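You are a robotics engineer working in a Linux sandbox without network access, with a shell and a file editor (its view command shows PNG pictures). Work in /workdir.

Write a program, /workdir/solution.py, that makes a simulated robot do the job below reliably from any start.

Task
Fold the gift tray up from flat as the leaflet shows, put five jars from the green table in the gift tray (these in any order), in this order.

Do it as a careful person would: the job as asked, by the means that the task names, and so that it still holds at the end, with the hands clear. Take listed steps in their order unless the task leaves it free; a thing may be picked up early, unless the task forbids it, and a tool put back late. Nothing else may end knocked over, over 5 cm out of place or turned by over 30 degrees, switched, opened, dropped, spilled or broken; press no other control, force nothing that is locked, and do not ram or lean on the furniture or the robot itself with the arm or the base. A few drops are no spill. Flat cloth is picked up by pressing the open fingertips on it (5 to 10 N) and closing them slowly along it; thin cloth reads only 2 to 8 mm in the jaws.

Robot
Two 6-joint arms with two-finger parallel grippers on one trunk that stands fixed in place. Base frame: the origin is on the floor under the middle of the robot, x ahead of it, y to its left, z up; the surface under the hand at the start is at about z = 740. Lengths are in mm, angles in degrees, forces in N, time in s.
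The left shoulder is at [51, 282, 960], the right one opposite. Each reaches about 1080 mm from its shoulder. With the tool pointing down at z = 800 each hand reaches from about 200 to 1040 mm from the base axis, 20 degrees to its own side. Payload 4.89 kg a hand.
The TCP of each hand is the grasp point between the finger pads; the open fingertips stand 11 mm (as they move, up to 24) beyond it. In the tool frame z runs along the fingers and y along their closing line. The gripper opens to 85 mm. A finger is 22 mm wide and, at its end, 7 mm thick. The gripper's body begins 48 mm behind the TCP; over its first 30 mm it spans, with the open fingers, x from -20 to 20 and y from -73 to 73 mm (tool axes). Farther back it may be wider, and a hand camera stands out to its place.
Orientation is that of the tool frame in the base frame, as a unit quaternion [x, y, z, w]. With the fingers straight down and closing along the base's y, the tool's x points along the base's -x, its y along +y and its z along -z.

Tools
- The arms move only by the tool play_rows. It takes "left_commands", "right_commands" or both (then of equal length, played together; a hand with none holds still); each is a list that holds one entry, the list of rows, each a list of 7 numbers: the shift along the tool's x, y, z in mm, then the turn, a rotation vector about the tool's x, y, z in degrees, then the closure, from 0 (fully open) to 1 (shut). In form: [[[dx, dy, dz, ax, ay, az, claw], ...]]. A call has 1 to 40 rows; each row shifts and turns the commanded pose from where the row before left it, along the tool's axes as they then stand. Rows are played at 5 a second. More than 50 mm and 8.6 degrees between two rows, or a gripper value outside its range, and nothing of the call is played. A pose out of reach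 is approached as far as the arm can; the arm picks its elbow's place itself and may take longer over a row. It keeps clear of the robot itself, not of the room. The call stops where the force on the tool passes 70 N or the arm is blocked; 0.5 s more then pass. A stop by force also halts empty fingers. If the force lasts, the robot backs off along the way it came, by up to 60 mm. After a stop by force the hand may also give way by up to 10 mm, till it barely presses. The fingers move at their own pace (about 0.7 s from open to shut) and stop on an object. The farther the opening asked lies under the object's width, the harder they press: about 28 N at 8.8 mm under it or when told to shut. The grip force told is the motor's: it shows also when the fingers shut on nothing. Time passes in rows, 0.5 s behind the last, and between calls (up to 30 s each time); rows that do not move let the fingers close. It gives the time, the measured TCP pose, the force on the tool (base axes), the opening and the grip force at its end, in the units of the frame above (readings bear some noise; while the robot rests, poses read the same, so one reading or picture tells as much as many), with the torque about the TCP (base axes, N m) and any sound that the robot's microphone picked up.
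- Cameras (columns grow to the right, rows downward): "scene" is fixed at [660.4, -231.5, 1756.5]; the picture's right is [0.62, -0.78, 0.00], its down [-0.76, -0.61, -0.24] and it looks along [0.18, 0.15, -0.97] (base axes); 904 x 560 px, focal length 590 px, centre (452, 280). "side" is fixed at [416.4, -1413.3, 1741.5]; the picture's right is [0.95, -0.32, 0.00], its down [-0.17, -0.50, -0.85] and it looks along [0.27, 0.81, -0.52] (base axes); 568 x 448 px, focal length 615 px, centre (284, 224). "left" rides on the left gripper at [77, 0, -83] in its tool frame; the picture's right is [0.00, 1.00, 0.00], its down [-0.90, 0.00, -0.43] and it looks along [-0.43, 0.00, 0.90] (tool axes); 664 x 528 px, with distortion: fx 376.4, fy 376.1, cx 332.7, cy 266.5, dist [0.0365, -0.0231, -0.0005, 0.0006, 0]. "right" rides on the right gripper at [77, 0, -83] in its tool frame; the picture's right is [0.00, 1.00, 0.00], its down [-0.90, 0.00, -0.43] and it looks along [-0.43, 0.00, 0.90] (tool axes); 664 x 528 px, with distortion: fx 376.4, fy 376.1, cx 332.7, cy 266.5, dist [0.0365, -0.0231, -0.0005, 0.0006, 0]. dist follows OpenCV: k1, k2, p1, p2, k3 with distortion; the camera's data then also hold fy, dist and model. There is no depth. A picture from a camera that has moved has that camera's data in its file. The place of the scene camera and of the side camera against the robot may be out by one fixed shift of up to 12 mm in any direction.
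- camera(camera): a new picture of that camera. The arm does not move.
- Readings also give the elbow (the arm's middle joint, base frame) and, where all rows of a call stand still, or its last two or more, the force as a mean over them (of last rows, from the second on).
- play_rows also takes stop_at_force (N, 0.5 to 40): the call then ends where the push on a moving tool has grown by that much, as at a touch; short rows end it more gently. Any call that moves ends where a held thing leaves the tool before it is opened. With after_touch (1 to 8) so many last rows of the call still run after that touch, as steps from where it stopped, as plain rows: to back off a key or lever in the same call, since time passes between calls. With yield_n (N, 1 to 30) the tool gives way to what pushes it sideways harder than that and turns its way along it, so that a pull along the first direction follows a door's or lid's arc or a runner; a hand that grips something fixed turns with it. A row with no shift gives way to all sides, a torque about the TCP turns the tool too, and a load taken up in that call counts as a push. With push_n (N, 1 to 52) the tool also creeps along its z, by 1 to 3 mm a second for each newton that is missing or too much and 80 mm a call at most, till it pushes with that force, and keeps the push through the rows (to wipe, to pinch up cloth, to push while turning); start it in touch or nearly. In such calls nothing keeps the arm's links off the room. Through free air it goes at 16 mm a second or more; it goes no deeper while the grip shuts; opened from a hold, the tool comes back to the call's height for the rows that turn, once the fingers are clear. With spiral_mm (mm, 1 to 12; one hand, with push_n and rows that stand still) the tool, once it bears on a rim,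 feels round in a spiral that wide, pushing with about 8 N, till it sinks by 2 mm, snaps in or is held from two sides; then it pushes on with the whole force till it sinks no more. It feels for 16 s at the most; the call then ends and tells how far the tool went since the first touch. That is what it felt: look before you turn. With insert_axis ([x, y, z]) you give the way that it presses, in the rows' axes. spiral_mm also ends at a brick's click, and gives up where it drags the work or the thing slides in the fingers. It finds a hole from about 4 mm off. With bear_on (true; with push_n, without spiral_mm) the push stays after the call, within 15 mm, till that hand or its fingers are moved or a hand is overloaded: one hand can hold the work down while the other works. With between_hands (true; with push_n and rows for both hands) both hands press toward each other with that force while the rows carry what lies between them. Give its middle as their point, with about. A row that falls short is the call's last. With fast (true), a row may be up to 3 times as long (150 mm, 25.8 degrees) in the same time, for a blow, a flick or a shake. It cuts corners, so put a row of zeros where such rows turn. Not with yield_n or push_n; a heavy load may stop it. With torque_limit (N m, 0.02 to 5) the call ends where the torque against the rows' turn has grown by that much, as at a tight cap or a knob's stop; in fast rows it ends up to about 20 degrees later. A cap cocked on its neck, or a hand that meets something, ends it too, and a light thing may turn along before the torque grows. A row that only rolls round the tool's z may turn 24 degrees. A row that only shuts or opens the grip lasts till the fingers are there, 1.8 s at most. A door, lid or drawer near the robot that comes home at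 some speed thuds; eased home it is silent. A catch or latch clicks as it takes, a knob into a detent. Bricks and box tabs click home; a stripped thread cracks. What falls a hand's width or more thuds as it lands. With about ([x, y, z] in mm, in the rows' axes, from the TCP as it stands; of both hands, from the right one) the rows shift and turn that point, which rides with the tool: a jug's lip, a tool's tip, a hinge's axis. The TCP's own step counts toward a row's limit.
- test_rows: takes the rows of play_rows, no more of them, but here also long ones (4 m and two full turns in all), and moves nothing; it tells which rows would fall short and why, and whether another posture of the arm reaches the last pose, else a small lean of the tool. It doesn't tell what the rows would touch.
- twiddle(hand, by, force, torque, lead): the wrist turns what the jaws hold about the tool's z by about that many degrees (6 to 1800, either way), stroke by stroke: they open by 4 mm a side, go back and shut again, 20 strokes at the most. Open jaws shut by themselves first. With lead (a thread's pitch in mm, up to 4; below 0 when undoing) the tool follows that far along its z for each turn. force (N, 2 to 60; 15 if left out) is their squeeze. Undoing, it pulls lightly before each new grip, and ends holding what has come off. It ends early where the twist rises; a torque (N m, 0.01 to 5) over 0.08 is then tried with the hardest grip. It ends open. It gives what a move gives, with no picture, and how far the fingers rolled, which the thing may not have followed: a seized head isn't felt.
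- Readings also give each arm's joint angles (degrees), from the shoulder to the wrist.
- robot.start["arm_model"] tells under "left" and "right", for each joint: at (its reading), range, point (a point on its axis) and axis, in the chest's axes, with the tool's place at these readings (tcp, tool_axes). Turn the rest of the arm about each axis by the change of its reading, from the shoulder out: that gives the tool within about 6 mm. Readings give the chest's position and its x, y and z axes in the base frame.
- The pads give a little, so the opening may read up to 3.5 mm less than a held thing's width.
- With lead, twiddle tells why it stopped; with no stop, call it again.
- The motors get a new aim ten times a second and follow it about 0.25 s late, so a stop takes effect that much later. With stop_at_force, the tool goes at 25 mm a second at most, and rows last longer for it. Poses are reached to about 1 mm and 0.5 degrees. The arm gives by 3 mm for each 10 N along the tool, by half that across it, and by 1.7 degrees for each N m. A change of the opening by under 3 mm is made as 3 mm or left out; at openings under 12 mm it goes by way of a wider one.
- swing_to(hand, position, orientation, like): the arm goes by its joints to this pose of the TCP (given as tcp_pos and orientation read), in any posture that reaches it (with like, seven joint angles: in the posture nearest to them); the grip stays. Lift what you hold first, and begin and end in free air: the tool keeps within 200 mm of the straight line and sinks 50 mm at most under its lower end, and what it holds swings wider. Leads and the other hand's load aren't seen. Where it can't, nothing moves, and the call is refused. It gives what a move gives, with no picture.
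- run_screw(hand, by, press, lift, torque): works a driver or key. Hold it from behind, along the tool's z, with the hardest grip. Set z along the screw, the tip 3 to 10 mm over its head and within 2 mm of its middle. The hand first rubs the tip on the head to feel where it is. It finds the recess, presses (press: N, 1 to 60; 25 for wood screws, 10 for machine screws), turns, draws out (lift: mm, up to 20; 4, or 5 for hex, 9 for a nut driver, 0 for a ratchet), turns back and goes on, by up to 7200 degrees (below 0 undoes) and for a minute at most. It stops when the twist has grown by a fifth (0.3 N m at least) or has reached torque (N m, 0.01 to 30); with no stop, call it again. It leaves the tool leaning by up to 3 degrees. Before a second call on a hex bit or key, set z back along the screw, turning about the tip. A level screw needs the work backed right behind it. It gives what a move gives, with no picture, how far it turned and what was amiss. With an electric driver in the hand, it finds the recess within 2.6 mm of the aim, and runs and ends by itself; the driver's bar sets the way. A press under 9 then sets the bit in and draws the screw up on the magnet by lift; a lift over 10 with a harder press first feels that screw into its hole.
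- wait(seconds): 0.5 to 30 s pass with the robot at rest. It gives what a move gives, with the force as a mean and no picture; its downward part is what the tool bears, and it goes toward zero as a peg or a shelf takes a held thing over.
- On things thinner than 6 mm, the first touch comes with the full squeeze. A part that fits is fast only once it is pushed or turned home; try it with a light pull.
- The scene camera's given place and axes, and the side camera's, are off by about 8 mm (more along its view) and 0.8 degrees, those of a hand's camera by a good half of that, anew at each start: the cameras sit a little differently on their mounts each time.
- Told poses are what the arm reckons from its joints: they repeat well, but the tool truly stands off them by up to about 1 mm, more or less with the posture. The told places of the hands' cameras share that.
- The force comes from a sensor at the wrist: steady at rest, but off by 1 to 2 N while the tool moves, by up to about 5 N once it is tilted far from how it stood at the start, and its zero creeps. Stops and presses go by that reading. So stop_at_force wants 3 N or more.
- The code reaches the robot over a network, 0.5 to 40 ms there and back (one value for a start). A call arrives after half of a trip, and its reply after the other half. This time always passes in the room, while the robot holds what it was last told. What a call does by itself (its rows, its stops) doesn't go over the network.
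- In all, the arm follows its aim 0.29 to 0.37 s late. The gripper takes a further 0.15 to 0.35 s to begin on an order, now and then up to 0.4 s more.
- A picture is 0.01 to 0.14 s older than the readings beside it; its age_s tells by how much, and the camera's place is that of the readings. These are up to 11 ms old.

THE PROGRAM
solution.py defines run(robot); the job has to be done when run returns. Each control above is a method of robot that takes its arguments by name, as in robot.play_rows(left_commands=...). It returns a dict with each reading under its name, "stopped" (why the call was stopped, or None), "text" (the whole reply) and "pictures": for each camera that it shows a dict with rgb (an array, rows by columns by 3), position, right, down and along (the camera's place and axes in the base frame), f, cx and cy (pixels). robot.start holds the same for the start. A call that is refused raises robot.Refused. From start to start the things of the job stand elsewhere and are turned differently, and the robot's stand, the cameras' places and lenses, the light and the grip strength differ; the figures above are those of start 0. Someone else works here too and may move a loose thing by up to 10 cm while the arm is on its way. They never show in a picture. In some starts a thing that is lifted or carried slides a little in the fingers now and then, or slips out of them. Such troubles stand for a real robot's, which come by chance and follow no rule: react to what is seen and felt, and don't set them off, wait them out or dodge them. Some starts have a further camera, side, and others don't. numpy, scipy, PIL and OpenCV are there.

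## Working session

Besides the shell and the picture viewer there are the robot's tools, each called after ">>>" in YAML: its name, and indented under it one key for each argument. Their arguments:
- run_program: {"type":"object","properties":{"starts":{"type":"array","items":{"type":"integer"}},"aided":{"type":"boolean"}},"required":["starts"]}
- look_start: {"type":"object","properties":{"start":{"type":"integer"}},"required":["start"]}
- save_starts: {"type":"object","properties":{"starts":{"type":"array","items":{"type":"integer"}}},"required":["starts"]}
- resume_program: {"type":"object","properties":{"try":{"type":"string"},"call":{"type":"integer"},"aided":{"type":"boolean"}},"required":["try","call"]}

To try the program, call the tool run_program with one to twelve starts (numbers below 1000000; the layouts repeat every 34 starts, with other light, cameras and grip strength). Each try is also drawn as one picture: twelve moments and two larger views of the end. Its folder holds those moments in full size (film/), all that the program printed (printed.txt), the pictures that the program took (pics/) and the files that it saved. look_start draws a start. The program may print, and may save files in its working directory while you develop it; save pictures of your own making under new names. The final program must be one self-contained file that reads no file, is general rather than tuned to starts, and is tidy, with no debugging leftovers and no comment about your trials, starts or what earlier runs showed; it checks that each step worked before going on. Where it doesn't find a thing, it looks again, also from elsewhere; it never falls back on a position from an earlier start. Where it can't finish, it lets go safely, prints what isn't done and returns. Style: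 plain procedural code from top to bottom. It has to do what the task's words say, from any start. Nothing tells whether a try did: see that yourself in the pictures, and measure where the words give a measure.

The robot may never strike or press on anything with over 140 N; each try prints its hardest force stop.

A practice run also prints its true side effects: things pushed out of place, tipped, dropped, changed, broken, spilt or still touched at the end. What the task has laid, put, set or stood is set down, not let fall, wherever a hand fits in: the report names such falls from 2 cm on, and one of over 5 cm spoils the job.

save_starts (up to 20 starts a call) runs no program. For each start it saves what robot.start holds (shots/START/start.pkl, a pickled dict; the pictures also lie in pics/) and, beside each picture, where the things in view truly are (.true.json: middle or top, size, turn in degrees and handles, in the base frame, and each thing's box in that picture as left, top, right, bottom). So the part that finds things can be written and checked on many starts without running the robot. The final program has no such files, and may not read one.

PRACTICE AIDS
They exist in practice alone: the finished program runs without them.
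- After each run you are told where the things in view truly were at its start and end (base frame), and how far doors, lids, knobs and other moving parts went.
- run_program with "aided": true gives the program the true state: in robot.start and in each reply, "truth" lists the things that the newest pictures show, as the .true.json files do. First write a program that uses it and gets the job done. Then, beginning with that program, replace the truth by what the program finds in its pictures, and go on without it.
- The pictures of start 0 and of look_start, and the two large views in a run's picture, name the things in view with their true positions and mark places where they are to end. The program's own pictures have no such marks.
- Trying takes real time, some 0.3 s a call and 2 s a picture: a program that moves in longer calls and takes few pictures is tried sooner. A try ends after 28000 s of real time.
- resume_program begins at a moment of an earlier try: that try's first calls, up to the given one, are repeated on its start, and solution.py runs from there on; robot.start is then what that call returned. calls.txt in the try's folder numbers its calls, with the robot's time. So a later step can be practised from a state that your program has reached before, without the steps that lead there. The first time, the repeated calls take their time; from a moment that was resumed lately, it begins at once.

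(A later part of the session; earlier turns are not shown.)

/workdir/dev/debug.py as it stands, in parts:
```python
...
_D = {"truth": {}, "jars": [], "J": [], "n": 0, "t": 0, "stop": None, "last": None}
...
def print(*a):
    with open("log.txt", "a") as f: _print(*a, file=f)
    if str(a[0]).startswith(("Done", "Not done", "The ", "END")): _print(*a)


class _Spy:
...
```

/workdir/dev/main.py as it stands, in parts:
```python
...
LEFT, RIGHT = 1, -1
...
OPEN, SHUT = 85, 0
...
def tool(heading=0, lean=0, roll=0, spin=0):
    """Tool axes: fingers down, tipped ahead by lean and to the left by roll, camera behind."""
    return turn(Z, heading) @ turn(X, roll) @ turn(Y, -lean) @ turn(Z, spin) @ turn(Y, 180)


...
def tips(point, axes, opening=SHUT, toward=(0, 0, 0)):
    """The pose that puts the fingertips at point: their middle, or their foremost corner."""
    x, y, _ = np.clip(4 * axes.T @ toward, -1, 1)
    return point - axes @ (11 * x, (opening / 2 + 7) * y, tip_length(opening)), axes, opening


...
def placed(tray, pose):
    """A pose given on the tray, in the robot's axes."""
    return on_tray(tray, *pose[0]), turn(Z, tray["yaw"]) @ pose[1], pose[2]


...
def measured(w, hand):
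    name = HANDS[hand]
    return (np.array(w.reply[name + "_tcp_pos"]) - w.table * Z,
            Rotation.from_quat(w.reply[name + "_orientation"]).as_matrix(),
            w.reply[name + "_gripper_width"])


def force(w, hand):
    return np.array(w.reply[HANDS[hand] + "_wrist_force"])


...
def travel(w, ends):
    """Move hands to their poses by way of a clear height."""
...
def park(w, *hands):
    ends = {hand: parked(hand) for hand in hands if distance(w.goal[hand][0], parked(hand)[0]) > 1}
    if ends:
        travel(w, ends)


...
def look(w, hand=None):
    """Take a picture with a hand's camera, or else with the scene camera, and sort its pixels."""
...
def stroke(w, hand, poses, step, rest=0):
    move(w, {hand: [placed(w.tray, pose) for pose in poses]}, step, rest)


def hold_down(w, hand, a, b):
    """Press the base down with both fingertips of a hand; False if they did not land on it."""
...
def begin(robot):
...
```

```bash
cd /workdir; grep -v see_tray runs/022_start8/log.txt | cut -c1-200
```

```text
[2-5 114s] survey 1029,315 746,404L137 930,-339
[5-13 133s] take_jar 777,20 w=43.2
[15-16 142s] lower_jar 44.8 w=43.2
[5-19 146s] move_jar True [652 200   0] 825,77 747,408/21T91 652,201 1030,318 930,-342
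[21-24 153s] survey 652,199 1029,316 747,404L137 930,-338
[24-30 167s] take_jar 824,76 w=43.2
[32-33 176s] lower_jar 45.4 w=43.2
[24-36 181s] move_jar True [712 280   0] 712,281 747,408/21T91 652,201 1030,318 930,-342
[38-41 188s] survey 651,199 1027,316 711,279 746,404L137 930,-338
[41-46 200s] take_jar 651,199 w=42.9
[48-49 209s] lower_jar 51.6 w=42.9
[41-52 214s] move_jar True [853.8  64.3   0. ] 712,281 747,408/21T91 856,64 1030,318 930,-342
[54-60 229s] take_jar 710,280 w=42.9
[62-63 239s] lower_jar 55.3 w=42.9
[54-66 244s] move_jar True [828.4 -59.6   0. ] 831,-59 747,408/21T91 856,64 1030,318 930,-342
[68-75 262s] take_jar 927,-336 w=42.4
[77-78 273s] lower_jar 51.3 w=42.4
[68-81 278s] move_jar True [805.7   9.7   0. ] 831,-59 747,408/21T91 856,64 810,8 1030,318
[83-90 297s] take_jar 1027,316 w=42.9
[92-93 308s] lower_jar 50.7 w=42.9
[83-96 313s] move_jar True [782.5  84.9   0. ] 831,-59 747,408/21T91 856,64 810,8 786,85
[98-104 329s] take_jar 746,409L139 w=42.1
[106-107 338s] lower_jar 27.4 w=42.1
[111-112 349s] lower_jar 39.1 w=42.9
[104-112 349s] stand_up 
[98-115 354s] move_jar False [757.9 -45.3   0. ] 831,-59 751,428 856,64 810,8 786,85
[117-120 363s] survey 749,425
[120-126 378s] take_jar 749,426 w=42.4
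[128-129 388s] lower_jar 52.1 w=42.4
[120-132 393s] move_jar True [758.  -44.8   0. ] 831,-59 762,-45 856,64 810,8 786,85
truth [(831.0, -59.0, 772.0, 0), (762.0, -45.0, 772.0, 0), (856.0, 64.0, 772.0, 0), (810.0, 8.0, 772.0, 0), (786.0, 85.0, 772.0, 0)]
```

```bash
cd /workdir && ./mk d
```

```text
(no output)
```

>>> run_program:
  starts: [4,5,7,16,24,25,28,29]
  aided: true

```text
start 4: the program ran to its end; ended at 790 s after 313 calls; force stops 0; side effects: none; picture: runs/023_start4/film.png
truly, at the start (base frame, mm): gift tray middle [824.0, 91.0, 741.0], turned -76.0 degrees; jar middle [898.0, -210.0, 769.0], turned -116.0 degrees; gift tray inside top [827.0, 92.0, 743.0], turned -76.0 degrees; jar middle [960.0, 271.0, 769.0], turned -105.0 degrees; jar middle [841.0, 414.0, 769.0], turned -91.0 degrees; jar middle [744.0, 358.0, 769.0], turned -93.0 degrees; jar middle [789.0, -304.0, 769.0], turned -100.0 degrees; gift tray left front ear middle [688.0, 211.0, 741.0], turned to 0.0 degrees (shut 90.0, open 0.0); gift tray left inner wall middle [774.0, 289.0, 741.0], turned to 0.0 degrees (shut 90.0, open 0.0); gift tray left wall top middle [781.0, 260.0, 741.0], turned to 0.0 degrees (shut 90.0, open 0.0); gift tray left outer wall middle [788.0, 231.0, 741.0], turned to 0.0 degrees (shut 90.0, open 0.0); gift tray front wall middle [724.0, 66.0, 741.0], turned to 0.0 degrees (shut 90.0, open 0.0); gift tray left back ear middle [886.0, 261.0, 741.0], turned to 0.0 degrees (shut 90.0, open 0.0)
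truly, at the end (base frame, mm): gift tray middle [689.0, 1.0, 741.0], turned 90.0 degrees; jar middle [727.0, 63.0, 772.0], turned -87.0 degrees; gift tray inside top [685.0, 1.0, 743.0], turned 90.0 degrees; jar middle [725.0, -61.0, 772.0], turned -109.0 degrees; jar middle [691.0, 0.0, 772.0], turned -89.0 degrees; jar middle [651.0, 64.0, 772.0], turned -130.0 degrees; jar middle [658.0, -64.0, 772.0], turned -95.0 degrees; gift tray right wall top middle [688.0, 116.0, 795.0], turned to 88.2 degrees (shut 90.0, open 0.0); gift tray left wall top middle [690.0, -114.0, 795.0], turned to 88.8 degrees (shut 90.0, open 0.0); gift tray left back ear middle [648.0, -114.0, 767.0], turned to 89.6 degrees (shut 90.0, open 0.0); gift tray right back ear middle [646.0, 116.0, 767.0], turned to 89.6 degrees (shut 90.0, open 0.0); gift tray right outer wall middle [688.0, 120.0, 768.0], turned to 89.5 degrees (shut 90.0, open 0.0); gift tray left outer wall middle [690.0, -117.0, 768.0], turned to 89.5 degrees (shut 90.0, open 0.0); gift tray right inner wall middle [688.0, 113.0, 769.0], turned to 91.0 degrees (shut 90.0, open 0.0); gift tray left inner wall middle [690.0, -110.0, 769.0], turned to 90.4 degrees (shut 90.0, open 0.0); gift tray right front ear middle [731.0, 117.0, 767.0], turned to 89.6 degrees (shut 90.0, open 0.0)
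truly, parts that move: gift tray left front ear turns from 90 (shut) to 0 (open) degrees: 0 at the start, -28 to 152.3 on the way, 89.6 at the end; gift tray left inner wall turns from 90 (shut) to 0 (open) degrees: 0 at the start, 0 to 109.9 on the way, 90.4 at the end; gift tray left wall top turns from 90 (shut) to 0 (open) degrees: 0 at the start, 0 to 99.8 on the way, 88.8 at the end; gift tray left outer wall turns from 90 (shut) to 0 (open) degrees: 0 at the start, 0 to 91.7 on the way, 89.5 at the end; gift tray front wall turns from 90 (shut) to 0 (open) degrees: 0 at the start, 0 to 147.1 on the way, 89.4 at the end; gift tray left back ear turns from 90 (shut) to 0 (open) degrees: 0 at the start, -28.5 to 155.9 on the way, 89.6 at the end; gift tray right front ear turns from 90 (shut) to 0 (open) degrees: 0 at the start, -28 to 154.2 on the way, 89.6 at the end; gift tray right outer wall turns from 90 (shut) to 0 (open) degrees: 0 at the start, 0 to 92.2 on the way, 89.5 at the end
Done: the tray is folded and holds the five jars.
END bw=90 fw=89 lbe=90 lfe=90 liw=90 low=90 lwt=89 rbe=90 rfe=90 riw=91 row=90 rwt=88

start 5: the program ran to its end; ended at 858 s after 342 calls; force stops 0; side effects: none; picture: runs/023_start5/film.png
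truly, at the start (base frame, mm): gift tray middle [797.0, -15.0, 741.0], turned 133.0 degrees; jar middle [770.0, -235.0, 769.0], turned -60.0 degrees; gift tray inside top [794.0, -18.0, 743.0], turned 133.0 degrees; jar middle [810.0, 273.0, 769.0], turned -110.0 degrees; jar middle [767.0, -396.0, 769.0], turned -94.0 degrees; jar middle [954.0, 232.0, 769.0], turned -95.0 degrees; jar middle [961.0, 354.0, 769.0], turned -121.0 degrees; gift tray back wall middle [721.0, -86.0, 741.0], turned to 0.0 degrees (shut 90.0, open 0.0); gift tray left back ear middle [824.0, -194.0, 741.0], turned to 0.0 degrees (shut 90.0, open 0.0); gift tray right inner wall middle [658.0, 134.0, 741.0], turned to 0.0 degrees (shut 90.0, open 0.0); gift tray right back ear middle [621.0, 25.0, 741.0], turned to 0.0 degrees (shut 90.0, open 0.0); gift tray right wall top middle [678.0, 113.0, 741.0], turned to 0.0 degrees (shut 90.0, open 0.0); gift tray right outer wall middle [699.0, 91.0, 741.0], turned to 0.0 degrees (shut 90.0, open 0.0); gift tray right front ear middle [770.0, 163.0, 741.0], turned to 0.0 degrees (shut 90.0, open 0.0); gift tray left outer wall middle [896.0, -122.0, 741.0], turned to 0.0 degrees (shut 90.0, open 0.0); gift tray left wall top middle [916.0, -144.0, 741.0], turned to 0.0 degrees (shut 90.0, open 0.0)
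truly, at the end (base frame, mm): gift tray middle [688.0, 0.0, 741.0], turned -90.0 degrees; jar middle [725.0, 64.0, 772.0], turned -64.0 degrees; gift tray inside top [692.0, 0.0, 743.0], turned -90.0 degrees; jar middle [724.0, -63.0, 772.0], turned -96.0 degrees; jar middle [689.0, 0.0, 772.0], turned -99.0 degrees; jar middle [654.0, 65.0, 772.0], turned -83.0 degrees; jar middle [656.0, -61.0, 772.0], turned -117.0 degrees; gift tray left wall top middle [688.0, 115.0, 795.0], turned to 87.3 degrees (shut 90.0, open 0.0); gift tray right wall top middle [688.0, -115.0, 795.0], turned to 89.3 degrees (shut 90.0, open 0.0); gift tray left front ear middle [646.0, 115.0, 767.0], turned to 89.6 degrees (shut 90.0, open 0.0); gift tray right front ear middle [646.0, -115.0, 767.0], turned to 89.6 degrees (shut 90.0, open 0.0); gift tray left outer wall middle [688.0, 118.0, 768.0], turned to 89.5 degrees (shut 90.0, open 0.0); gift tray right outer wall middle [688.0, -119.0, 768.0], turned to 89.5 degrees (shut 90.0, open 0.0); gift tray left inner wall middle [688.0, 111.0, 769.0], turned to 92.0 degrees (shut 90.0, open 0.0); gift tray right inner wall middle [688.0, -112.0, 768.0], turned to 89.9 degrees (shut 90.0, open 0.0); gift tray left back ear middle [731.0, 115.0, 767.0], turned to 89.6 degrees (shut 90.0, open 0.0)
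truly, parts that move: gift tray back wall turns from 90 (shut) to 0 (open) degrees: 0 at the start, 0 to 148.5 on the way, 89.4 at the end; gift tray left back ear turns from 90 (shut) to 0 (open) degrees: 0 at the start, -33.5 to 154.4 on the way, 89.6 at the end; gift tray right inner wall turns from 90 (shut) to 0 (open) degrees: 0 at the start, 0 to 109.7 on the way, 89.9 at the end; gift tray right back ear turns from 90 (shut) to 0 (open) degrees: 0 at the start, -33.5 to 154.3 on the way, 89.6 at the end; gift tray right wall top turns from 90 (shut) to 0 (open) degrees: 0 at the start, -0.1 to 99.8 on the way, 89.3 at the end; gift tray right outer wall turns from 90 (shut) to 0 (open) degrees: 0 at the start, -0.1 to 91.9 on the way, 89.5 at the end; gift tray right front ear turns from 90 (shut) to 0 (open) degrees: 0 at the start, -35.7 to 155.9 on the way, 89.6 at the end; gift tray left outer wall turns from 90 (shut) to 0 (open) degrees: 0 at the start, 0 to 91.6 on the way, 89.5 at the end
Done: the tray is folded and holds the five jars.
END bw=89 fw=90 lbe=90 lfe=90 liw=92 low=90 lwt=87 rbe=90 rfe=90 riw=90 row=90 rwt=89

start 7: the program ran to its end; ended at 764 s after 301 calls; force stops 0; side effects: none; picture: runs/023_start7/film.png
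truly, at the start (base frame, mm): gift tray middle [826.0, 88.0, 741.0], turned -96.0 degrees; jar middle [1056.0, -302.0, 769.0], turned -96.0 degrees; gift tray inside top [830.0, 88.0, 743.0], turned -96.0 degrees; jar middle [825.0, -226.0, 769.0], turned -86.0 degrees; jar middle [855.0, 341.0, 769.0], turned -111.0 degrees; jar middle [982.0, 458.0, 769.0], turned -97.0 degrees; jar middle [997.0, 251.0, 769.0], turned -121.0 degrees; gift tray left front ear middle [739.0, 247.0, 741.0], turned to 0.0 degrees (shut 90.0, open 0.0); gift tray right front ear middle [710.0, -50.0, 741.0], turned to 0.0 degrees (shut 90.0, open 0.0); gift tray left inner wall middle [846.0, 292.0, 741.0], turned to 0.0 degrees (shut 90.0, open 0.0); gift tray left wall top middle [843.0, 263.0, 741.0], turned to 0.0 degrees (shut 90.0, open 0.0); gift tray left outer wall middle [840.0, 233.0, 741.0], turned to 0.0 degrees (shut 90.0, open 0.0); gift tray right inner wall middle [806.0, -115.0, 741.0], turned to 0.0 degrees (shut 90.0, open 0.0); gift tray front wall middle [723.0, 99.0, 741.0], turned to 0.0 degrees (shut 90.0, open 0.0); gift tray right wall top middle [809.0, -86.0, 741.0], turned to 0.0 degrees (shut 90.0, open 0.0); gift tray right outer wall middle [812.0, -56.0, 741.0], turned to 0.0 degrees (shut 90.0, open 0.0)
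truly, at the end (base frame, mm): gift tray middle [656.0, 13.0, 741.0], turned 90.0 degrees; jar middle [823.0, -298.0, 769.0], turned -86.0 degrees; gift tray inside top [652.0, 13.0, 743.0], turned 90.0 degrees; jar middle [846.0, 400.0, 769.0], turned -111.0 degrees; jar middle [997.0, 251.0, 769.0], turned -121.0 degrees; jar middle [982.0, 458.0, 769.0], turned -97.0 degrees; jar middle [1056.0, -302.0, 769.0], turned -96.0 degrees; gift tray left inner wall middle [655.0, -172.0, 796.0], turned to 1.2 degrees (shut 90.0, open 0.0); gift tray right inner wall middle [657.0, 141.0, 806.0], turned to 33.0 degrees (shut 90.0, open 0.0); gift tray right wall top middle [657.0, 163.0, 786.0], turned to 57.1 degrees (shut 90.0, open 0.0); gift tray left wall top middle [655.0, -150.0, 777.0], turned to 1.1 degrees (shut 90.0, open 0.0); gift tray right back ear middle [608.0, 132.0, 773.0], turned to 82.4 degrees (shut 90.0, open 0.0); gift tray right outer wall middle [657.0, 148.0, 762.0], turned to 51.3 degrees (shut 90.0, open 0.0); gift tray right front ear middle [702.0, 132.0, 771.0], turned to 82.5 degrees (shut 90.0, open 0.0); gift tray left back ear middle [607.0, -107.0, 773.0], turned to 81.7 degrees (shut 90.0, open 0.0); gift tray left outer wall middle [655.0, -127.0, 758.0], turned to 38.5 degrees (shut 90.0, open 0.0)
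truly, parts that move: gift tray left front ear turns from 90 (shut) to 0 (open) degrees: 0 at the start, -27.9 to 149.6 on the way, 78.6 at the end; gift tray right front ear turns from 90 (shut) to 0 (open) degrees: 0 at the start, -27.9 to 157.4 on the way, 82.5 at the end; gift tray left inner wall turns from 90 (shut) to 0 (open) degrees: 0 at the start, 0 to 1.4 on the way, 1.2 at the end; gift tray left wall top turns from 90 (shut) to 0 (open) degrees: 0 at the start, 0 to 2.6 on the way, 1.1 at the end; gift tray left outer wall turns from 90 (shut) to 0 (open) degrees: 0 at the start, -0.1 to 88.8 on the way, 38.5 at the end; gift tray right inner wall turns from 90 (shut) to 0 (open) degrees: 0 at the start, 0 to 62.7 on the way, 33 at the end; gift tray front wall turns from 90 (shut) to 0 (open) degrees: 0 at the start, 0 to 147.1 on the way, 83.5 at the end; gift tray right wall top turns from 90 (shut) to 0 (open) degrees: 0 at the start, 0 to 99.1 on the way, 57.1 at the end
Not done: the tray is not fully folded and holds 0 of the 5 jars (an end wall did not lock).
END bw=78 fw=84 lbe=82 lfe=79 liw=1 low=38 lwt=1 rbe=82 rfe=82 riw=33 row=51 rwt=57

start 16: the program ran to its end; ended at 973 s after 383 calls; force stops 0; side effects: none; picture: runs/023_start16/film.png
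truly, at the start (base frame, mm): gift tray middle [759.0, 63.0, 741.0], turned 57.0 degrees; jar middle [875.0, -253.0, 769.0], turned -106.0 degrees; gift tray inside top [756.0, 65.0, 743.0], turned 57.0 degrees; jar middle [863.0, -394.0, 769.0], turned -57.0 degrees; jar middle [1005.0, 262.0, 769.0], turned -66.0 degrees; jar middle [757.0, 301.0, 769.0], turned -146.0 degrees; jar middle [714.0, 395.0, 769.0], turned -98.0 degrees; gift tray right back ear middle [754.0, 244.0, 742.0], turned to 0.0 degrees (shut 90.0, open 0.0); gift tray left inner wall middle [649.0, -109.0, 741.0], turned to 0.0 degrees (shut 90.0, open 0.0); gift tray left wall top middle [665.0, -84.0, 741.0], turned to 0.0 degrees (shut 90.0, open 0.0); gift tray left front ear middle [764.0, -118.0, 741.0], turned to -0.0 degrees (shut 90.0, open 0.0); gift tray left outer wall middle [681.0, -59.0, 741.0], turned to -0.0 degrees (shut 90.0, open 0.0); gift tray back wall middle [672.0, 119.0, 741.0], turned to -0.0 degrees (shut 90.0, open 0.0); gift tray right inner wall middle [869.0, 235.0, 741.0], turned to 0.0 degrees (shut 90.0, open 0.0); gift tray right wall top middle [854.0, 210.0, 741.0], turned to 0.0 degrees (shut 90.0, open 0.0); gift tray right outer wall middle [837.0, 185.0, 741.0], turned to 0.0 degrees (shut 90.0, open 0.0)
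truly, at the end (base frame, mm): gift tray middle [691.0, 1.0, 741.0], turned -90.0 degrees; jar middle [653.0, -62.0, 772.0], turned -158.0 degrees; gift tray inside top [695.0, 1.0, 743.0], turned -90.0 degrees; jar middle [727.0, 62.0, 772.0], turned -96.0 degrees; jar middle [726.0, -62.0, 772.0], turned -58.0 degrees; jar middle [690.0, 2.0, 772.0], turned -118.0 degrees; jar middle [656.0, 63.0, 772.0], turned -57.0 degrees; gift tray left wall top middle [690.0, 116.0, 794.0], turned to 92.8 degrees (shut 90.0, open 0.0); gift tray right wall top middle [691.0, -114.0, 795.0], turned to 89.0 degrees (shut 90.0, open 0.0); gift tray left front ear middle [648.0, 116.0, 767.0], turned to 89.6 degrees (shut 90.0, open 0.0); gift tray right front ear middle [649.0, -114.0, 767.0], turned to 89.6 degrees (shut 90.0, open 0.0); gift tray left outer wall middle [690.0, 119.0, 768.0], turned to 89.5 degrees (shut 90.0, open 0.0); gift tray right outer wall middle [691.0, -118.0, 768.0], turned to 89.5 degrees (shut 90.0, open 0.0); gift tray left inner wall middle [690.0, 112.0, 768.0], turned to 86.4 degrees (shut 90.0, open 0.0); gift tray right inner wall middle [691.0, -111.0, 769.0], turned to 90.3 degrees (shut 90.0, open 0.0); gift tray right back ear middle [733.0, -114.0, 767.0], turned to 89.6 degrees (shut 90.0, open 0.0)
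truly, parts that move: gift tray right back ear turns from 90 (shut) to 0 (open) degrees: 0 at the start, -32.9 to 154.8 on the way, 89.6 at the end; gift tray left inner wall turns from 90 (shut) to 0 (open) degrees: 0 at the start, 0 to 109.5 on the way, 86.4 at the end; gift tray left wall top turns from 90 (shut) to 0 (open) degrees: 0 at the start, -0.2 to 99 on the way, 92.8 at the end; gift tray left front ear turns from 90 (shut) to 0 (open) degrees: -0 at the start, -37.5 to 158.3 on the way, 89.6 at the end; gift tray left outer wall turns from 90 (shut) to 0 (open) degrees: -0 at the start, -0 to 92.4 on the way, 89.5 at the end; gift tray back wall turns from 90 (shut) to 0 (open) degrees: -0 at the start, -0 to 148.4 on the way, 89.4 at the end; gift tray right inner wall turns from 90 (shut) to 0 (open) degrees: 0 at the start, 0 to 108.8 on the way, 90.3 at the end; gift tray right wall top turns from 90 (shut) to 0 (open) degrees: 0 at the start, 0 to 99.8 on the way, 89 at the end
Done: the tray is folded and holds the five jars.
END bw=89 fw=90 lbe=90 lfe=90 liw=86 low=90 lwt=93 rbe=90 rfe=90 riw=90 row=90 rwt=89

start 24: the program ran to its end; ended at 938 s after 370 calls; force stops 0; side effects: none; picture: runs/023_start24/film.png
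truly, at the start (base frame, mm): gift tray middle [773.0, -100.0, 741.0], turned -127.0 degrees; jar middle [779.0, 287.0, 769.0], turned -99.0 degrees; gift tray inside top [776.0, -102.0, 743.0], turned -127.0 degrees; jar middle [1007.0, 300.0, 769.0], turned -85.0 degrees; jar middle [944.0, -290.0, 769.0], turned -75.0 degrees; jar middle [836.0, -309.0, 769.0], turned -90.0 degrees; jar middle [751.0, 418.0, 769.0], turned -110.0 degrees; gift tray right inner wall middle [651.0, -263.0, 741.0], turned to 0.0 degrees (shut 90.0, open 0.0); gift tray right wall top middle [668.0, -240.0, 741.0], turned to 0.0 degrees (shut 90.0, open 0.0); gift tray right outer wall middle [686.0, -216.0, 741.0], turned to 0.0 degrees (shut 90.0, open 0.0); gift tray right front ear middle [602.0, -159.0, 741.0], turned to 0.0 degrees (shut 90.0, open 0.0); gift tray right back ear middle [765.0, -280.0, 741.0], turned to 0.0 degrees (shut 90.0, open 0.0); gift tray front wall middle [690.0, -38.0, 741.0], turned to 0.0 degrees (shut 90.0, open 0.0)
truly, at the end (base frame, mm): gift tray middle [689.0, 0.0, 741.0], turned 90.0 degrees; jar middle [724.0, 63.0, 772.0], turned -110.0 degrees; gift tray inside top [685.0, 0.0, 743.0], turned 90.0 degrees; jar middle [725.0, -63.0, 772.0], turned -89.0 degrees; jar middle [687.0, 0.0, 772.0], turned -79.0 degrees; jar middle [651.0, 63.0, 772.0], turned -83.0 degrees; jar middle [651.0, -63.0, 772.0], turned -97.0 degrees; gift tray right wall top middle [689.0, 115.0, 795.0], turned to 88.6 degrees (shut 90.0, open 0.0); gift tray left wall top middle [689.0, -115.0, 795.0], turned to 88.2 degrees (shut 90.0, open 0.0); gift tray right back ear middle [647.0, 115.0, 767.0], turned to 89.6 degrees (shut 90.0, open 0.0); gift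 tray left back ear middle [647.0, -115.0, 767.0], turned to 89.6 degrees (shut 90.0, open 0.0); gift tray right outer wall middle [689.0, 119.0, 768.0], turned to 89.5 degrees (shut 90.0, open 0.0); gift tray left outer wall middle [689.0, -118.0, 768.0], turned to 89.5 degrees (shut 90.0, open 0.0); gift tray right inner wall middle [689.0, 111.0, 769.0], turned to 90.6 degrees (shut 90.0, open 0.0); gift tray left inner wall middle [689.0, -111.0, 769.0], turned to 91.0 degrees (shut 90.0, open 0.0); gift tray right front ear middle [732.0, 115.0, 767.0], turned to 89.6 degrees (shut 90.0, open 0.0)
truly, parts that move: gift tray right inner wall turns from 90 (shut) to 0 (open) degrees: 0 at the start, 0 to 108 on the way, 90.6 at the end; gift tray right wall top turns from 90 (shut) to 0 (open) degrees: 0 at the start, 0 to 99.3 on the way, 88.6 at the end; gift tray right outer wall turns from 90 (shut) to 0 (open) degrees: 0 at the start, 0 to 92.2 on the way, 89.5 at the end; gift tray right front ear turns from 90 (shut) to 0 (open) degrees: 0 at the start, -29.5 to 155.3 on the way, 89.6 at the end; gift tray right back ear turns from 90 (shut) to 0 (open) degrees: 0 at the start, -29.6 to 157.3 on the way, 89.6 at the end; gift tray front wall turns from 90 (shut) to 0 (open) degrees: 0 at the start, 0 to 147.5 on the way, 89.4 at the end; gift tray left front ear turns from 90 (shut) to 0 (open) degrees: 0 at the start, -29.5 to 153.7 on the way, 89.6 at the end; gift tray left outer wall turns from 90 (shut) to 0 (open) degrees: 0 at the start, 0 to 92.3 on the way, 89.5 at the end
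Done: the tray is folded and holds the five jars.
END bw=90 fw=89 lbe=90 lfe=90 liw=91 low=90 lwt=88 rbe=90 rfe=90 riw=91 row=90 rwt=89

start 25: the program ran to its end; ended at 1002 s after 396 calls; force stops 0; side effects: none; picture: runs/023_start25/film.png
truly, at the start (base frame, mm): gift tray middle [795.0, 73.0, 741.0], turned -74.0 degrees; jar middle [775.0, -264.0, 769.0], turned -103.0 degrees; gift tray inside top [799.0, 74.0, 743.0], turned -74.0 degrees; jar middle [869.0, -292.0, 769.0], turned -65.0 degrees; jar middle [962.0, 473.0, 769.0], turned -71.0 degrees; jar middle [826.0, 335.0, 769.0], turned -117.0 degrees; jar middle [960.0, 329.0, 769.0], turned -101.0 degrees; gift tray left inner wall middle [740.0, 269.0, 741.0], turned to 0.0 degrees (shut 90.0, open 0.0); gift tray left wall top middle [748.0, 241.0, 741.0], turned to 0.0 degrees (shut 90.0, open 0.0); gift tray left front ear middle [657.0, 189.0, 741.0], turned to 0.0 degrees (shut 90.0, open 0.0); gift tray left outer wall middle [756.0, 212.0, 741.0], turned to 0.0 degrees (shut 90.0, open 0.0); gift tray left back ear middle [853.0, 244.0, 741.0], turned to 0.0 degrees (shut 90.0, open 0.0)
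truly, at the end (base frame, mm): gift tray middle [681.0, 1.0, 741.0], turned 91.0 degrees; jar middle [646.0, -64.0, 772.0], turned -68.0 degrees; gift tray inside top [677.0, 0.0, 743.0], turned 91.0 degrees; jar middle [715.0, 64.0, 772.0], turned -58.0 degrees; jar middle [714.0, -62.0, 772.0], turned -94.0 degrees; jar middle [682.0, 0.0, 772.0], turned -73.0 degrees; jar middle [639.0, 63.0, 772.0], turned -105.0 degrees; gift tray right wall top middle [680.0, 116.0, 795.0], turned to 88.5 degrees (shut 90.0, open 0.0); gift tray left wall top middle [683.0, -115.0, 794.0], turned to 91.6 degrees (shut 90.0, open 0.0); gift tray right back ear middle [638.0, 115.0, 767.0], turned to 89.6 degrees (shut 90.0, open 0.0); gift tray right outer wall middle [680.0, 119.0, 768.0], turned to 89.5 degrees (shut 90.0, open 0.0); gift tray left back ear middle [641.0, -115.0, 767.0], turned to 89.6 degrees (shut 90.0, open 0.0); gift tray left outer wall middle [683.0, -118.0, 768.0], turned to 89.5 degrees (shut 90.0, open 0.0); gift tray right inner wall middle [680.0, 112.0, 769.0], turned to 90.8 degrees (shut 90.0, open 0.0); gift tray left inner wall middle [683.0, -111.0, 768.0], turned to 87.7 degrees (shut 90.0, open 0.0); gift tray right front ear middle [722.0, 116.0, 767.0], turned to 89.6 degrees (shut 90.0, open 0.0)
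truly, parts that move: gift tray left inner wall turns from 90 (shut) to 0 (open) degrees: 0 at the start, 0 to 99.3 on the way, 87.7 at the end; gift tray left wall top turns from 90 (shut) to 0 (open) degrees: 0 at the start, 0 to 99.8 on the way, 91.6 at the end; gift tray left front ear turns from 90 (shut) to 0 (open) degrees: 0 at the start, -30.2 to 155 on the way, 89.6 at the end; gift tray left outer wall turns from 90 (shut) to 0 (open) degrees: 0 at the start, -0.1 to 90.9 on the way, 89.5 at the end; gift tray left back ear turns from 90 (shut) to 0 (open) degrees: 0 at the start, -29.7 to 155.4 on the way, 89.6 at the end; gift tray front wall turns from 90 (shut) to 0 (open) degrees: 0 at the start, 0 to 147.7 on the way, 89.4 at the end; gift tray right front ear turns from 90 (shut) to 0 (open) degrees: 0 at the start, -30.2 to 151.8 on the way, 89.6 at the end; gift tray right outer wall turns from 90 (shut) to 0 (open) degrees: 0 at the start, 0 to 90.5 on the way, 89.5 at the end
Done: the tray is folded and holds the five jars.
END bw=90 fw=89 lbe=90 lfe=90 liw=88 low=90 lwt=92 rbe=90 rfe=90 riw=91 row=90 rwt=88

start 28: the program ran to its end; ended at 867 s after 349 calls; force stops 0; side effects: none; picture: runs/023_start28/film.png
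truly, at the start (base frame, mm): gift tray middle [792.0, 39.0, 741.0], turned -97.0 degrees; jar middle [846.0, -415.0, 769.0], turned -58.0 degrees; gift tray inside top [796.0, 38.0, 743.0], turned -97.0 degrees; jar middle [840.0, 308.0, 769.0], turned -117.0 degrees; jar middle [963.0, 400.0, 769.0], turned -85.0 degrees; jar middle [989.0, 252.0, 769.0], turned -70.0 degrees; jar middle [775.0, -319.0, 769.0], turned -50.0 degrees; gift tray left front ear middle [708.0, 199.0, 741.0], turned to 0.0 degrees (shut 90.0, open 0.0); gift tray right front ear middle [673.0, -98.0, 741.0], turned to 0.0 degrees (shut 90.0, open 0.0); gift tray right inner wall middle [768.0, -164.0, 741.0], turned to 0.0 degrees (shut 90.0, open 0.0); gift tray left inner wall middle [816.0, 241.0, 741.0], turned to 0.0 degrees (shut 90.0, open 0.0); gift tray right wall top middle [771.0, -135.0, 741.0], turned to 0.0 degrees (shut 90.0, open 0.0); gift tray left wall top middle [812.0, 212.0, 741.0], turned to 0.0 degrees (shut 90.0, open 0.0); gift tray left outer wall middle [809.0, 183.0, 741.0], turned to 0.0 degrees (shut 90.0, open 0.0); gift tray right outer wall middle [775.0, -105.0, 741.0], turned to 0.0 degrees (shut 90.0, open 0.0); gift tray left back ear middle [910.0, 175.0, 741.0], turned to 0.0 degrees (shut 90.0, open 0.0)
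truly, at the end (base frame, mm): gift tray middle [689.0, 0.0, 741.0], turned 90.0 degrees; jar middle [725.0, -64.0, 772.0], turned -111.0 degrees; gift tray inside top [685.0, 0.0, 743.0], turned 90.0 degrees; jar middle [727.0, 63.0, 772.0], turned -88.0 degrees; jar middle [690.0, 1.0, 772.0], turned -59.0 degrees; jar middle [656.0, 63.0, 772.0], turned -80.0 degrees; jar middle [654.0, -61.0, 772.0], turned -61.0 degrees; gift tray right wall top middle [690.0, 115.0, 795.0], turned to 87.4 degrees (shut 90.0, open 0.0); gift tray left wall top middle [689.0, -115.0, 795.0], turned to 88.3 degrees (shut 90.0, open 0.0); gift tray right back ear middle [648.0, 115.0, 767.0], turned to 89.6 degrees (shut 90.0, open 0.0); gift tray left back ear middle [647.0, -115.0, 767.0], turned to 89.6 degrees (shut 90.0, open 0.0); gift tray right outer wall middle [690.0, 119.0, 768.0], turned to 89.5 degrees (shut 90.0, open 0.0); gift tray left outer wall middle [689.0, -119.0, 768.0], turned to 89.5 degrees (shut 90.0, open 0.0); gift tray right inner wall middle [690.0, 111.0, 769.0], turned to 91.9 degrees (shut 90.0, open 0.0); gift tray left inner wall middle [689.0, -111.0, 769.0], turned to 90.9 degrees (shut 90.0, open 0.0); gift tray right front ear middle [732.0, 115.0, 767.0], turned to 89.6 degrees (shut 90.0, open 0.0)
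truly, parts that move: gift tray left front ear turns from 90 (shut) to 0 (open) degrees: 0 at the start, -32.7 to 152.8 on the way, 89.6 at the end; gift tray right front ear turns from 90 (shut) to 0 (open) degrees: 0 at the start, -32.7 to 155.3 on the way, 89.6 at the end; gift tray right inner wall turns from 90 (shut) to 0 (open) degrees: 0 at the start, 0 to 109.5 on the way, 91.9 at the end; gift tray left inner wall turns from 90 (shut) to 0 (open) degrees: 0 at the start, 0 to 109.3 on the way, 90.9 at the end; gift tray right wall top turns from 90 (shut) to 0 (open) degrees: 0 at the start, 0 to 99.3 on the way, 87.4 at the end; gift tray left wall top turns from 90 (shut) to 0 (open) degrees: 0 at the start, 0 to 99.7 on the way, 88.3 at the end; gift tray left outer wall turns from 90 (shut) to 0 (open) degrees: 0 at the start, -0.1 to 91.6 on the way, 89.5 at the end; gift tray right outer wall turns from 90 (shut) to 0 (open) degrees: 0 at the start, 0 to 92.3 on the way, 89.5 at the end
Done: the tray is folded and holds the five jars.
END bw=90 fw=89 lbe=90 lfe=90 liw=91 low=90 lwt=88 rbe=90 rfe=90 riw=92 row=90 rwt=87

start 29: the program ran to its end; ended at 796 s after 313 calls; force stops 0; side effects: none; picture: runs/023_start29/film.png
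truly, at the start (base frame, mm): gift tray middle [772.0, -65.0, 741.0], turned -87.0 degrees; jar middle [862.0, -426.0, 769.0], turned -79.0 degrees; gift tray inside top [776.0, -64.0, 743.0], turned -87.0 degrees; jar middle [900.0, -313.0, 769.0], turned -61.0 degrees; jar middle [957.0, 267.0, 769.0], turned -70.0 degrees; jar middle [843.0, 325.0, 769.0], turned -76.0 degrees; jar middle [899.0, 186.0, 769.0], turned -103.0 degrees; gift tray left front ear middle [662.0, 78.0, 741.0], turned to 0.0 degrees (shut 90.0, open 0.0); gift tray left inner wall middle [760.0, 139.0, 741.0], turned to 0.0 degrees (shut 90.0, open 0.0); gift tray left wall top middle [762.0, 110.0, 741.0], turned to 0.0 degrees (shut 90.0, open 0.0); gift tray left outer wall middle [763.0, 80.0, 741.0], turned to 0.0 degrees (shut 90.0, open 0.0); gift tray left back ear middle [865.0, 91.0, 741.0], turned to 0.0 degrees (shut 90.0, open 0.0); gift tray front wall middle [669.0, -71.0, 741.0], turned to 0.0 degrees (shut 90.0, open 0.0); gift tray back wall middle [875.0, -58.0, 741.0], turned to 0.0 degrees (shut 90.0, open 0.0)
truly, at the end (base frame, mm): gift tray middle [689.0, 1.0, 741.0], turned 90.0 degrees; jar middle [728.0, 62.0, 772.0], turned -69.0 degrees; gift tray inside top [685.0, 1.0, 743.0], turned 90.0 degrees; jar middle [724.0, -63.0, 772.0], turned -79.0 degrees; jar middle [690.0, 0.0, 772.0], turned -87.0 degrees; jar middle [653.0, 65.0, 772.0], turned -68.0 degrees; jar middle [651.0, -62.0, 772.0], turned -63.0 degrees; gift tray right wall top middle [690.0, 116.0, 795.0], turned to 90.3 degrees (shut 90.0, open 0.0); gift tray left wall top middle [688.0, -114.0, 795.0], turned to 89.0 degrees (shut 90.0, open 0.0); gift tray right back ear middle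 [648.0, 117.0, 767.0], turned to 89.6 degrees (shut 90.0, open 0.0); gift tray left back ear middle [646.0, -114.0, 767.0], turned to 89.6 degrees (shut 90.0, open 0.0); gift tray right outer wall middle [690.0, 120.0, 768.0], turned to 89.5 degrees (shut 90.0, open 0.0); gift tray left outer wall middle [688.0, -117.0, 768.0], turned to 89.5 degrees (shut 90.0, open 0.0); gift tray right inner wall middle [690.0, 113.0, 768.0], turned to 88.9 degrees (shut 90.0, open 0.0); gift tray left inner wall middle [688.0, -110.0, 769.0], turned to 90.2 degrees (shut 90.0, open 0.0); gift tray left front ear middle [731.0, -114.0, 767.0], turned to 89.6 degrees (shut 90.0, open 0.0)
truly, parts that move: gift tray left front ear turns from 90 (shut) to 0 (open) degrees: 0 at the start, -28.7 to 153.1 on the way, 89.6 at the end; gift tray left inner wall turns from 90 (shut) to 0 (open) degrees: 0 at the start, 0 to 107.4 on the way, 90.2 at the end; gift tray left wall top turns from 90 (shut) to 0 (open) degrees: 0 at the start, 0 to 99.8 on the way, 89 at the end; gift tray left outer wall turns from 90 (shut) to 0 (open) degrees: 0 at the start, -0.1 to 90.5 on the way, 89.5 at the end; gift tray left back ear turns from 90 (shut) to 0 (open) degrees: 0 at the start, -28.6 to 155.6 on the way, 89.6 at the end; gift tray front wall turns from 90 (shut) to 0 (open) degrees: 0 at the start, 0 to 147.3 on the way, 89.4 at the end; gift tray back wall turns from 90 (shut) to 0 (open) degrees: 0 at the start, 0 to 147.3 on the way, 90.2 at the end; gift tray right front ear turns from 90 (shut) to 0 (open) degrees: 0 at the start, -28.7 to 154.7 on the way, 89.6 at the end
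Done: the tray is folded and holds the five jars.
END bw=90 fw=89 lbe=90 lfe=90 liw=90 low=90 lwt=89 rbe=90 rfe=90 riw=89 row=90 rwt=90
```

```bash
cd /workdir; cp dev/main.py dev/main_023.py; cut -c1-150 runs/023_start7/log.txt; for i in 4 5 16 24 25 28 29; do echo "== $i: drags $(grep -c drag runs/023_start$i/log.txt) slides $(grep -c slide runs/023_start$i/log.txt) moves $(grep -c move_jar runs/023_start$i/log.txt)"; grep -E "^   |take_jar None|stand_up|calibrate.*-1:" runs/023_start$i/log.txt | cut -c1-150; done
```

```text
[0-3 5s] find_edge 612 -0.4
[3-7 9s] see_tray 822,88,-5.9  err -3.9,-0.2,0.1
[7-10 13s] survey 975,451 852,335 992,249 821,-227 1048,-305
[10-16 26s] take_jar 824,-228 w=43.1
[18-19 34s] lower_jar 48.6 w=43.1
[10-22 38s] move_jar True [ 821.7 -300.     0. ] 823,-298 997,251 855,341 982,458 1056,-302
[22-25 41s] survey 975,451 992,248 851,335 1050,-305 818,-299
[25-31 54s] take_jar 851,334 w=43.1
[33-34 62s] lower_jar 48.9 w=43.1
[25-37 66s] move_jar True [841.7 400.    0. ] 823,-298 846,400 997,251 982,458 1056,-302
[37-40 70s] survey 975,451 842,393 992,248 1048,-304 818,-299
[40-42 75s] see_tray 822,85,-5.9  err -3.1,-1.2,0.1
[42-45 79s] survey 975,451 842,393 992,248 1049,-304 819,-299
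[45-52 101s] drag table 740.6
[52-55 106s] see_tray 676,9,-1.5  err -5.1,-0.9,-0.5
[55-61 120s] drag table 740.9
[61-64 125s] see_tray 660,2,-1.0  err -4.4,-0.8,0.0
[64-71 144s] calibrate {1: array([-0.2,  4.6, -6.7])}
[71-78 162s] calibrate {1: array([-0.2,  4.6, -6.7]), -1: array([-3.6, -1.4,  4. ])}
[78-80 164s] see_tray 663,1,-1.0  err -1.0,-2.3,0.0
[78-94 205s] raise_wall fw=83 lfe=-10 rfe=-10
[94-97 208s] survey 978,458 843,399 994,252 1048,-307 821,-302
[97-99 213s] see_tray 667,0,0.2 78,-13,-13 err -0.5,-1.9,-0.8
[99-106 240s] slide True
[106-108 244s] see_tray 655,-3,-0.8 82,-9,-8 err -0.4,-1.8,-0.8
[106-122 286s] raise_wall bw=83 fw=80 lbe=-10 lfe=-10 rbe=-10 rfe=-10
[122-124 288s] see_tray 656,-3,0.1 80,-12,-12,77,-9,-9 err -1.7,-1.3,0.1
[124-130 307s] slide True
[130-132 311s] see_tray 736,-2,-0.8 82,-9,-8,79,-9,-9 err -0.5,-2.1,-0.8
[146-149 365s] see_tray 737,-2,-0.8 74,-9,75,-8 err -0.3,-2.0,-0.8
[122-149 365s] fold_ears bw=75 fw=75 lbe=82 lfe=78 rbe=-10 rfe=-10
[149-151 367s] see_tray 737,-2,-0.8 74,-9,75,-9 err -0.4,-1.7,-0.8
[164-167 418s] see_tray 736,-2,-0.8 75,76 err -0.7,-1.6,-0.8
[149-167 418s] fold_ears bw=75 fw=76 lbe=82 lfe=78 rbe=82 rfe=81
[167-169 419s] see_tray 737,-2,-0.8 74,76 err -0.3,-1.8,-0.8
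[169-175 438s] slide True
[175-177 442s] see_tray 657,-1,-0.8 84,75 err -1.1,-1.6,-0.8
[189-192 486s] see_tray 657,-1,-0.3 46,83,75 err -0.7,-1.6,-0.3
[167-192 486s] raise_end bw=81 fw=76 lbe=82 lfe=78 liw=1 low=43 lwt=1 rbe=82 rfe=81
[192-194 488s] see_tray 658,-0,-0.3 44,84,76 err -0.3,-1.3,-0.3
[205-208 527s] see_tray 659,-0,-0.7 48,45,82,75 err -0.3,-1.1,-0.7
[192-208 527s] raise_end bw=80 fw=76 lbe=82 lfe=78 liw=1 low=43 lwt=1 rbe=82 rfe=81 riw=1 row=93 rwt=1
[208-210 529s] see_tray 659,-0,-0.7 47,45,83,75 err -0.3,-1.4,-0.7
[228-231 580s] see_tray 652,-20,-1.0 79,66,69,75 err -7.4,-20.5,-1.0
[249-252 640s] see_tray 650,-29,-1.0 74,71,66,73 err -9.0,-29.7,-1.0
[252-255 643s] survey 979,457 843,399 995,252 1048,-306 821,-301
[255-261 661s] slide True
[261-263 664s] see_tray 651,25,0.2 89,46,80,76 err -4.9,-3.6,0.2
[263-266 668s] survey 979,457 843,399 995,252 1048,-306 821,-301
[266-272 685s] slide True
[272-274 689s] see_tray 647,-9,-0.1 81,60,67,71 err -9.5,-14.0,-0.1
[274-280 705s] slide True
[280-282 709s] see_tray 651,9,-0.2 87,46,76,78 err -4.2,-4.1,-0.2
Not done: the tray is not fully folded and holds 0 of the 5 jars (an end wall did not lock).
END bw=78 fw=84 lbe=82 lfe=79 liw=1 low=38 lwt=1 rbe=82 rfe=82 riw=33 row=51 rwt=57
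== 4: drags 2 slides 4 moves 5
[36-43 101s] calibrate {1: array([ 1.2, -2. ,  5.6]), -1: array([-3.1, -9.2,  7.1])}
   heard 191 click, click
   heard 217 click, click
== 5: drags 3 slides 4 moves 6
[68-75 166s] calibrate {1: array([1.8, 9. , 5.9]), -1: array([-1.8, -2.5, 15.7])}
   heard 223 click, click
   heard 249 click, click
== 16: drags 3 slides 4 moves 8
[69-76 170s] calibrate {1: array([-3. ,  1.3,  5.8]), -1: array([ 0.5, -3.4, -7.7])}
   heard 226 click, click
   heard 254 click, click
== 24: drags 3 slides 4 moves 6
[50-57 133s] calibrate {1: array([-4.1,  2.2,  2.4]), -1: array([-1.3, -2.4,  3.2])}
   heard 206 click, click
   heard 233 click, click
[283-293 771s] take_jar None w=70.5
== 25: drags 3 slides 4 moves 9
[10-19 35s] take_jar None w=70.3
[53-60 134s] calibrate {1: array([-0.4,  0.3,  3. ]), -1: array([-6. , -0.2,  3.8])}
   heard 217 click, click
   heard 239 click, click
   ! 276 stopped in row 6 (right hand): the held thing left the tool; the commanded pose is now the measured one [620.4, 339.2, 1130.3] [773.7, -266.0
   ! 338 stopped in row 12 (right hand): the held thing left the tool; the commanded pose is now the measured one [620.6, 340.2, 1131.1] [786.8, -353.
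[336-338 871s] stand_up 
[366-374 954s] stand_up 
== 28: drags 2 slides 4 moves 7
[56-63 134s] calibrate {1: array([-4.9,  3.6,  9.1]), -1: array([-0.8, -4. ,  4.9])}
   heard 211 click, click
   heard 237 click, click
[306-315 789s] take_jar None w=70.4
== 29: drags 2 slides 4 moves 5
[35-42 97s] calibrate {1: array([-4. , -6.6, 10.2]), -1: array([-0.2,  4.3, -0. ])}
   heard 190 click, click
   heard 216 click, click
```

View /workdir/runs/023_start7/film.png

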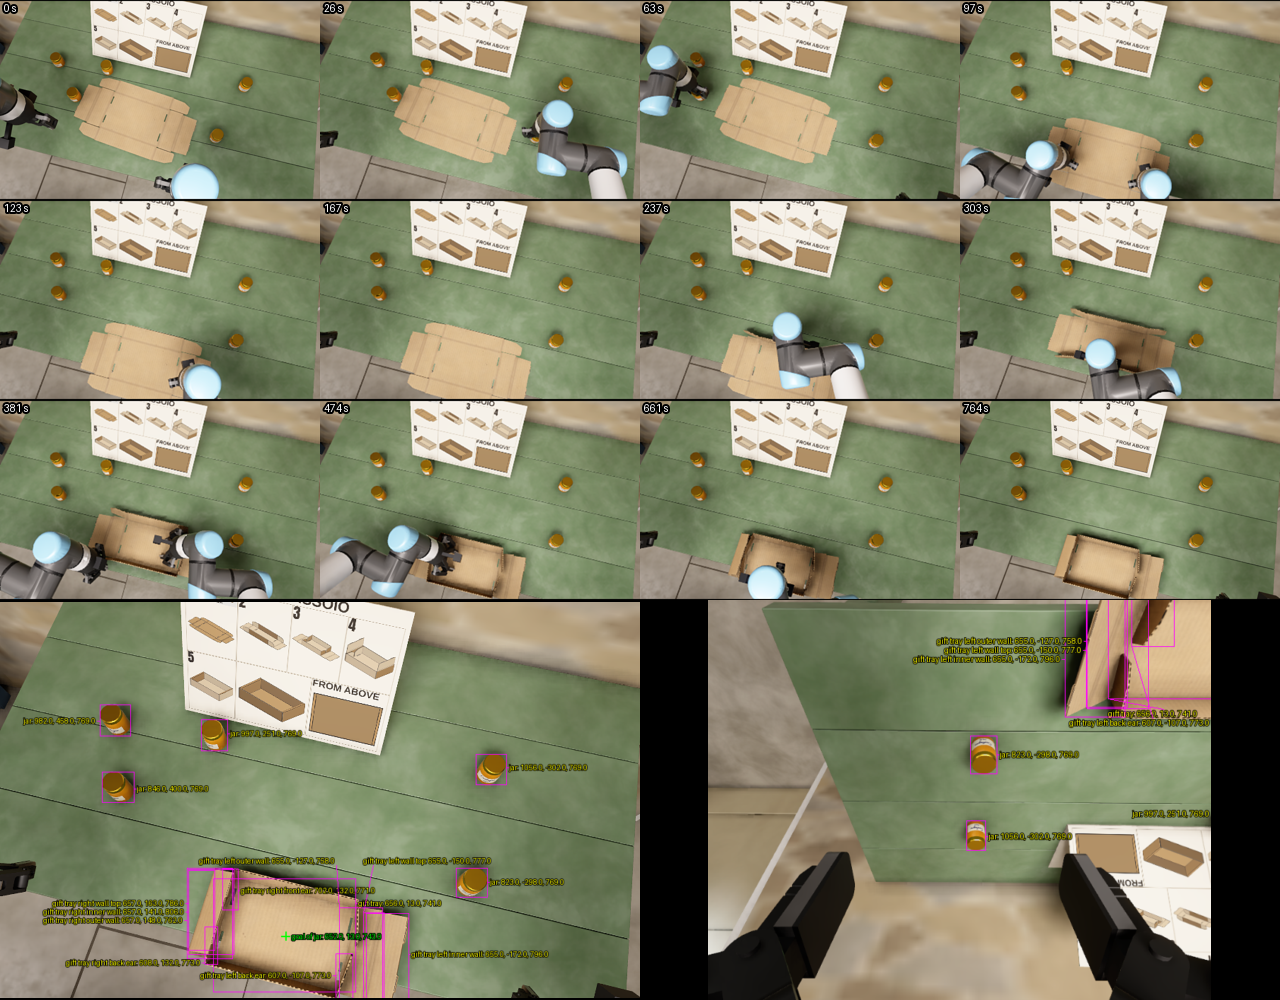

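```bash
cd /workdir && sed -n 207,231p runs/023_start7/calls.txt | tr '\n' ';' && cat > dev/e7.py <<'EOF'


def _fine():
    return " ".join(f"{''.join(q[0] for q in n.split()[2:])}={x['now']:.1f}" for n, x in sorted(_D["truth"].items()) if "now" in x and abs(x["now"]) > 1)


def run(robot):
    w = begin(_Spy(robot))
    w.table = 740.9
    w.edge = {"x": 612, "y": 0, "z": 0, "yaw": -0.4}
    w.tray.update(x=659, y=-0.3, yaw=-0.7)
    end = LEFT
    park(w, end)
    print(hold_down(w, -end, 8, 55), force(w, -end))
    def poses(way):
        return [tips((0, end * (b + opening / 2), z), tool(), opening) for b, z, opening in way]
    way = [(235, 55, 54), (200, 60, 54), (170, 75, 54), (140, 88, 54), (112, 90, 54), (92, 84, 54),
           (78, 70, 54), (73, 56, 54), (74, 42, 50), (80, 30, 43), (88, 20, 34), (88, 12, 34),
           (92, 8, 30), (96, 7, 26), (100, 7, 21), (104, 7, 17), (108, 7, 13), (115, 7, SHUT)]
    travel(w, {end: placed(w.tray, poses(way)[0])})
    for p, pose in zip(way, poses(way)):
        stroke(w, end, [pose], 5, rest=3)
        print(p, force(w, end), measured(w, end)[2], force(w, -end), _D["truth"]["gift tray"]["centre"], _D["truth"]["gift tray"]["yaw"], _fine())
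        if p[1] in (56, 30, 8): look(w, end)
    look(w, end)
EOF
./mk e7
```

```text
207 527.2 s play_rows;208 527.2 s camera;209 529.1 s play_rows;210 529.1 s camera;211 533.5 s play_rows;212 537.7 s play_rows;213 540.3 s play_rows;214 543.3 s play_rows;215 552.7 s play_rows;216 555.3 s play_rows;217 556.7 s play_rows;218 558.1 s play_rows;219 559.5 s play_rows;220 560.9 s play_rows;221 562.9 s play_rows;222 564.3 s play_rows;223 566.8 s play_rows;224 567.6 s play_rows;225 569.4 s play_rows;226 570.8 s play_rows;227 571.7 s play_rows;228 573.5 s play_rows;229 576.7 s play_rows;230 580.5 s play_rows;231 580.5 s camera;
```

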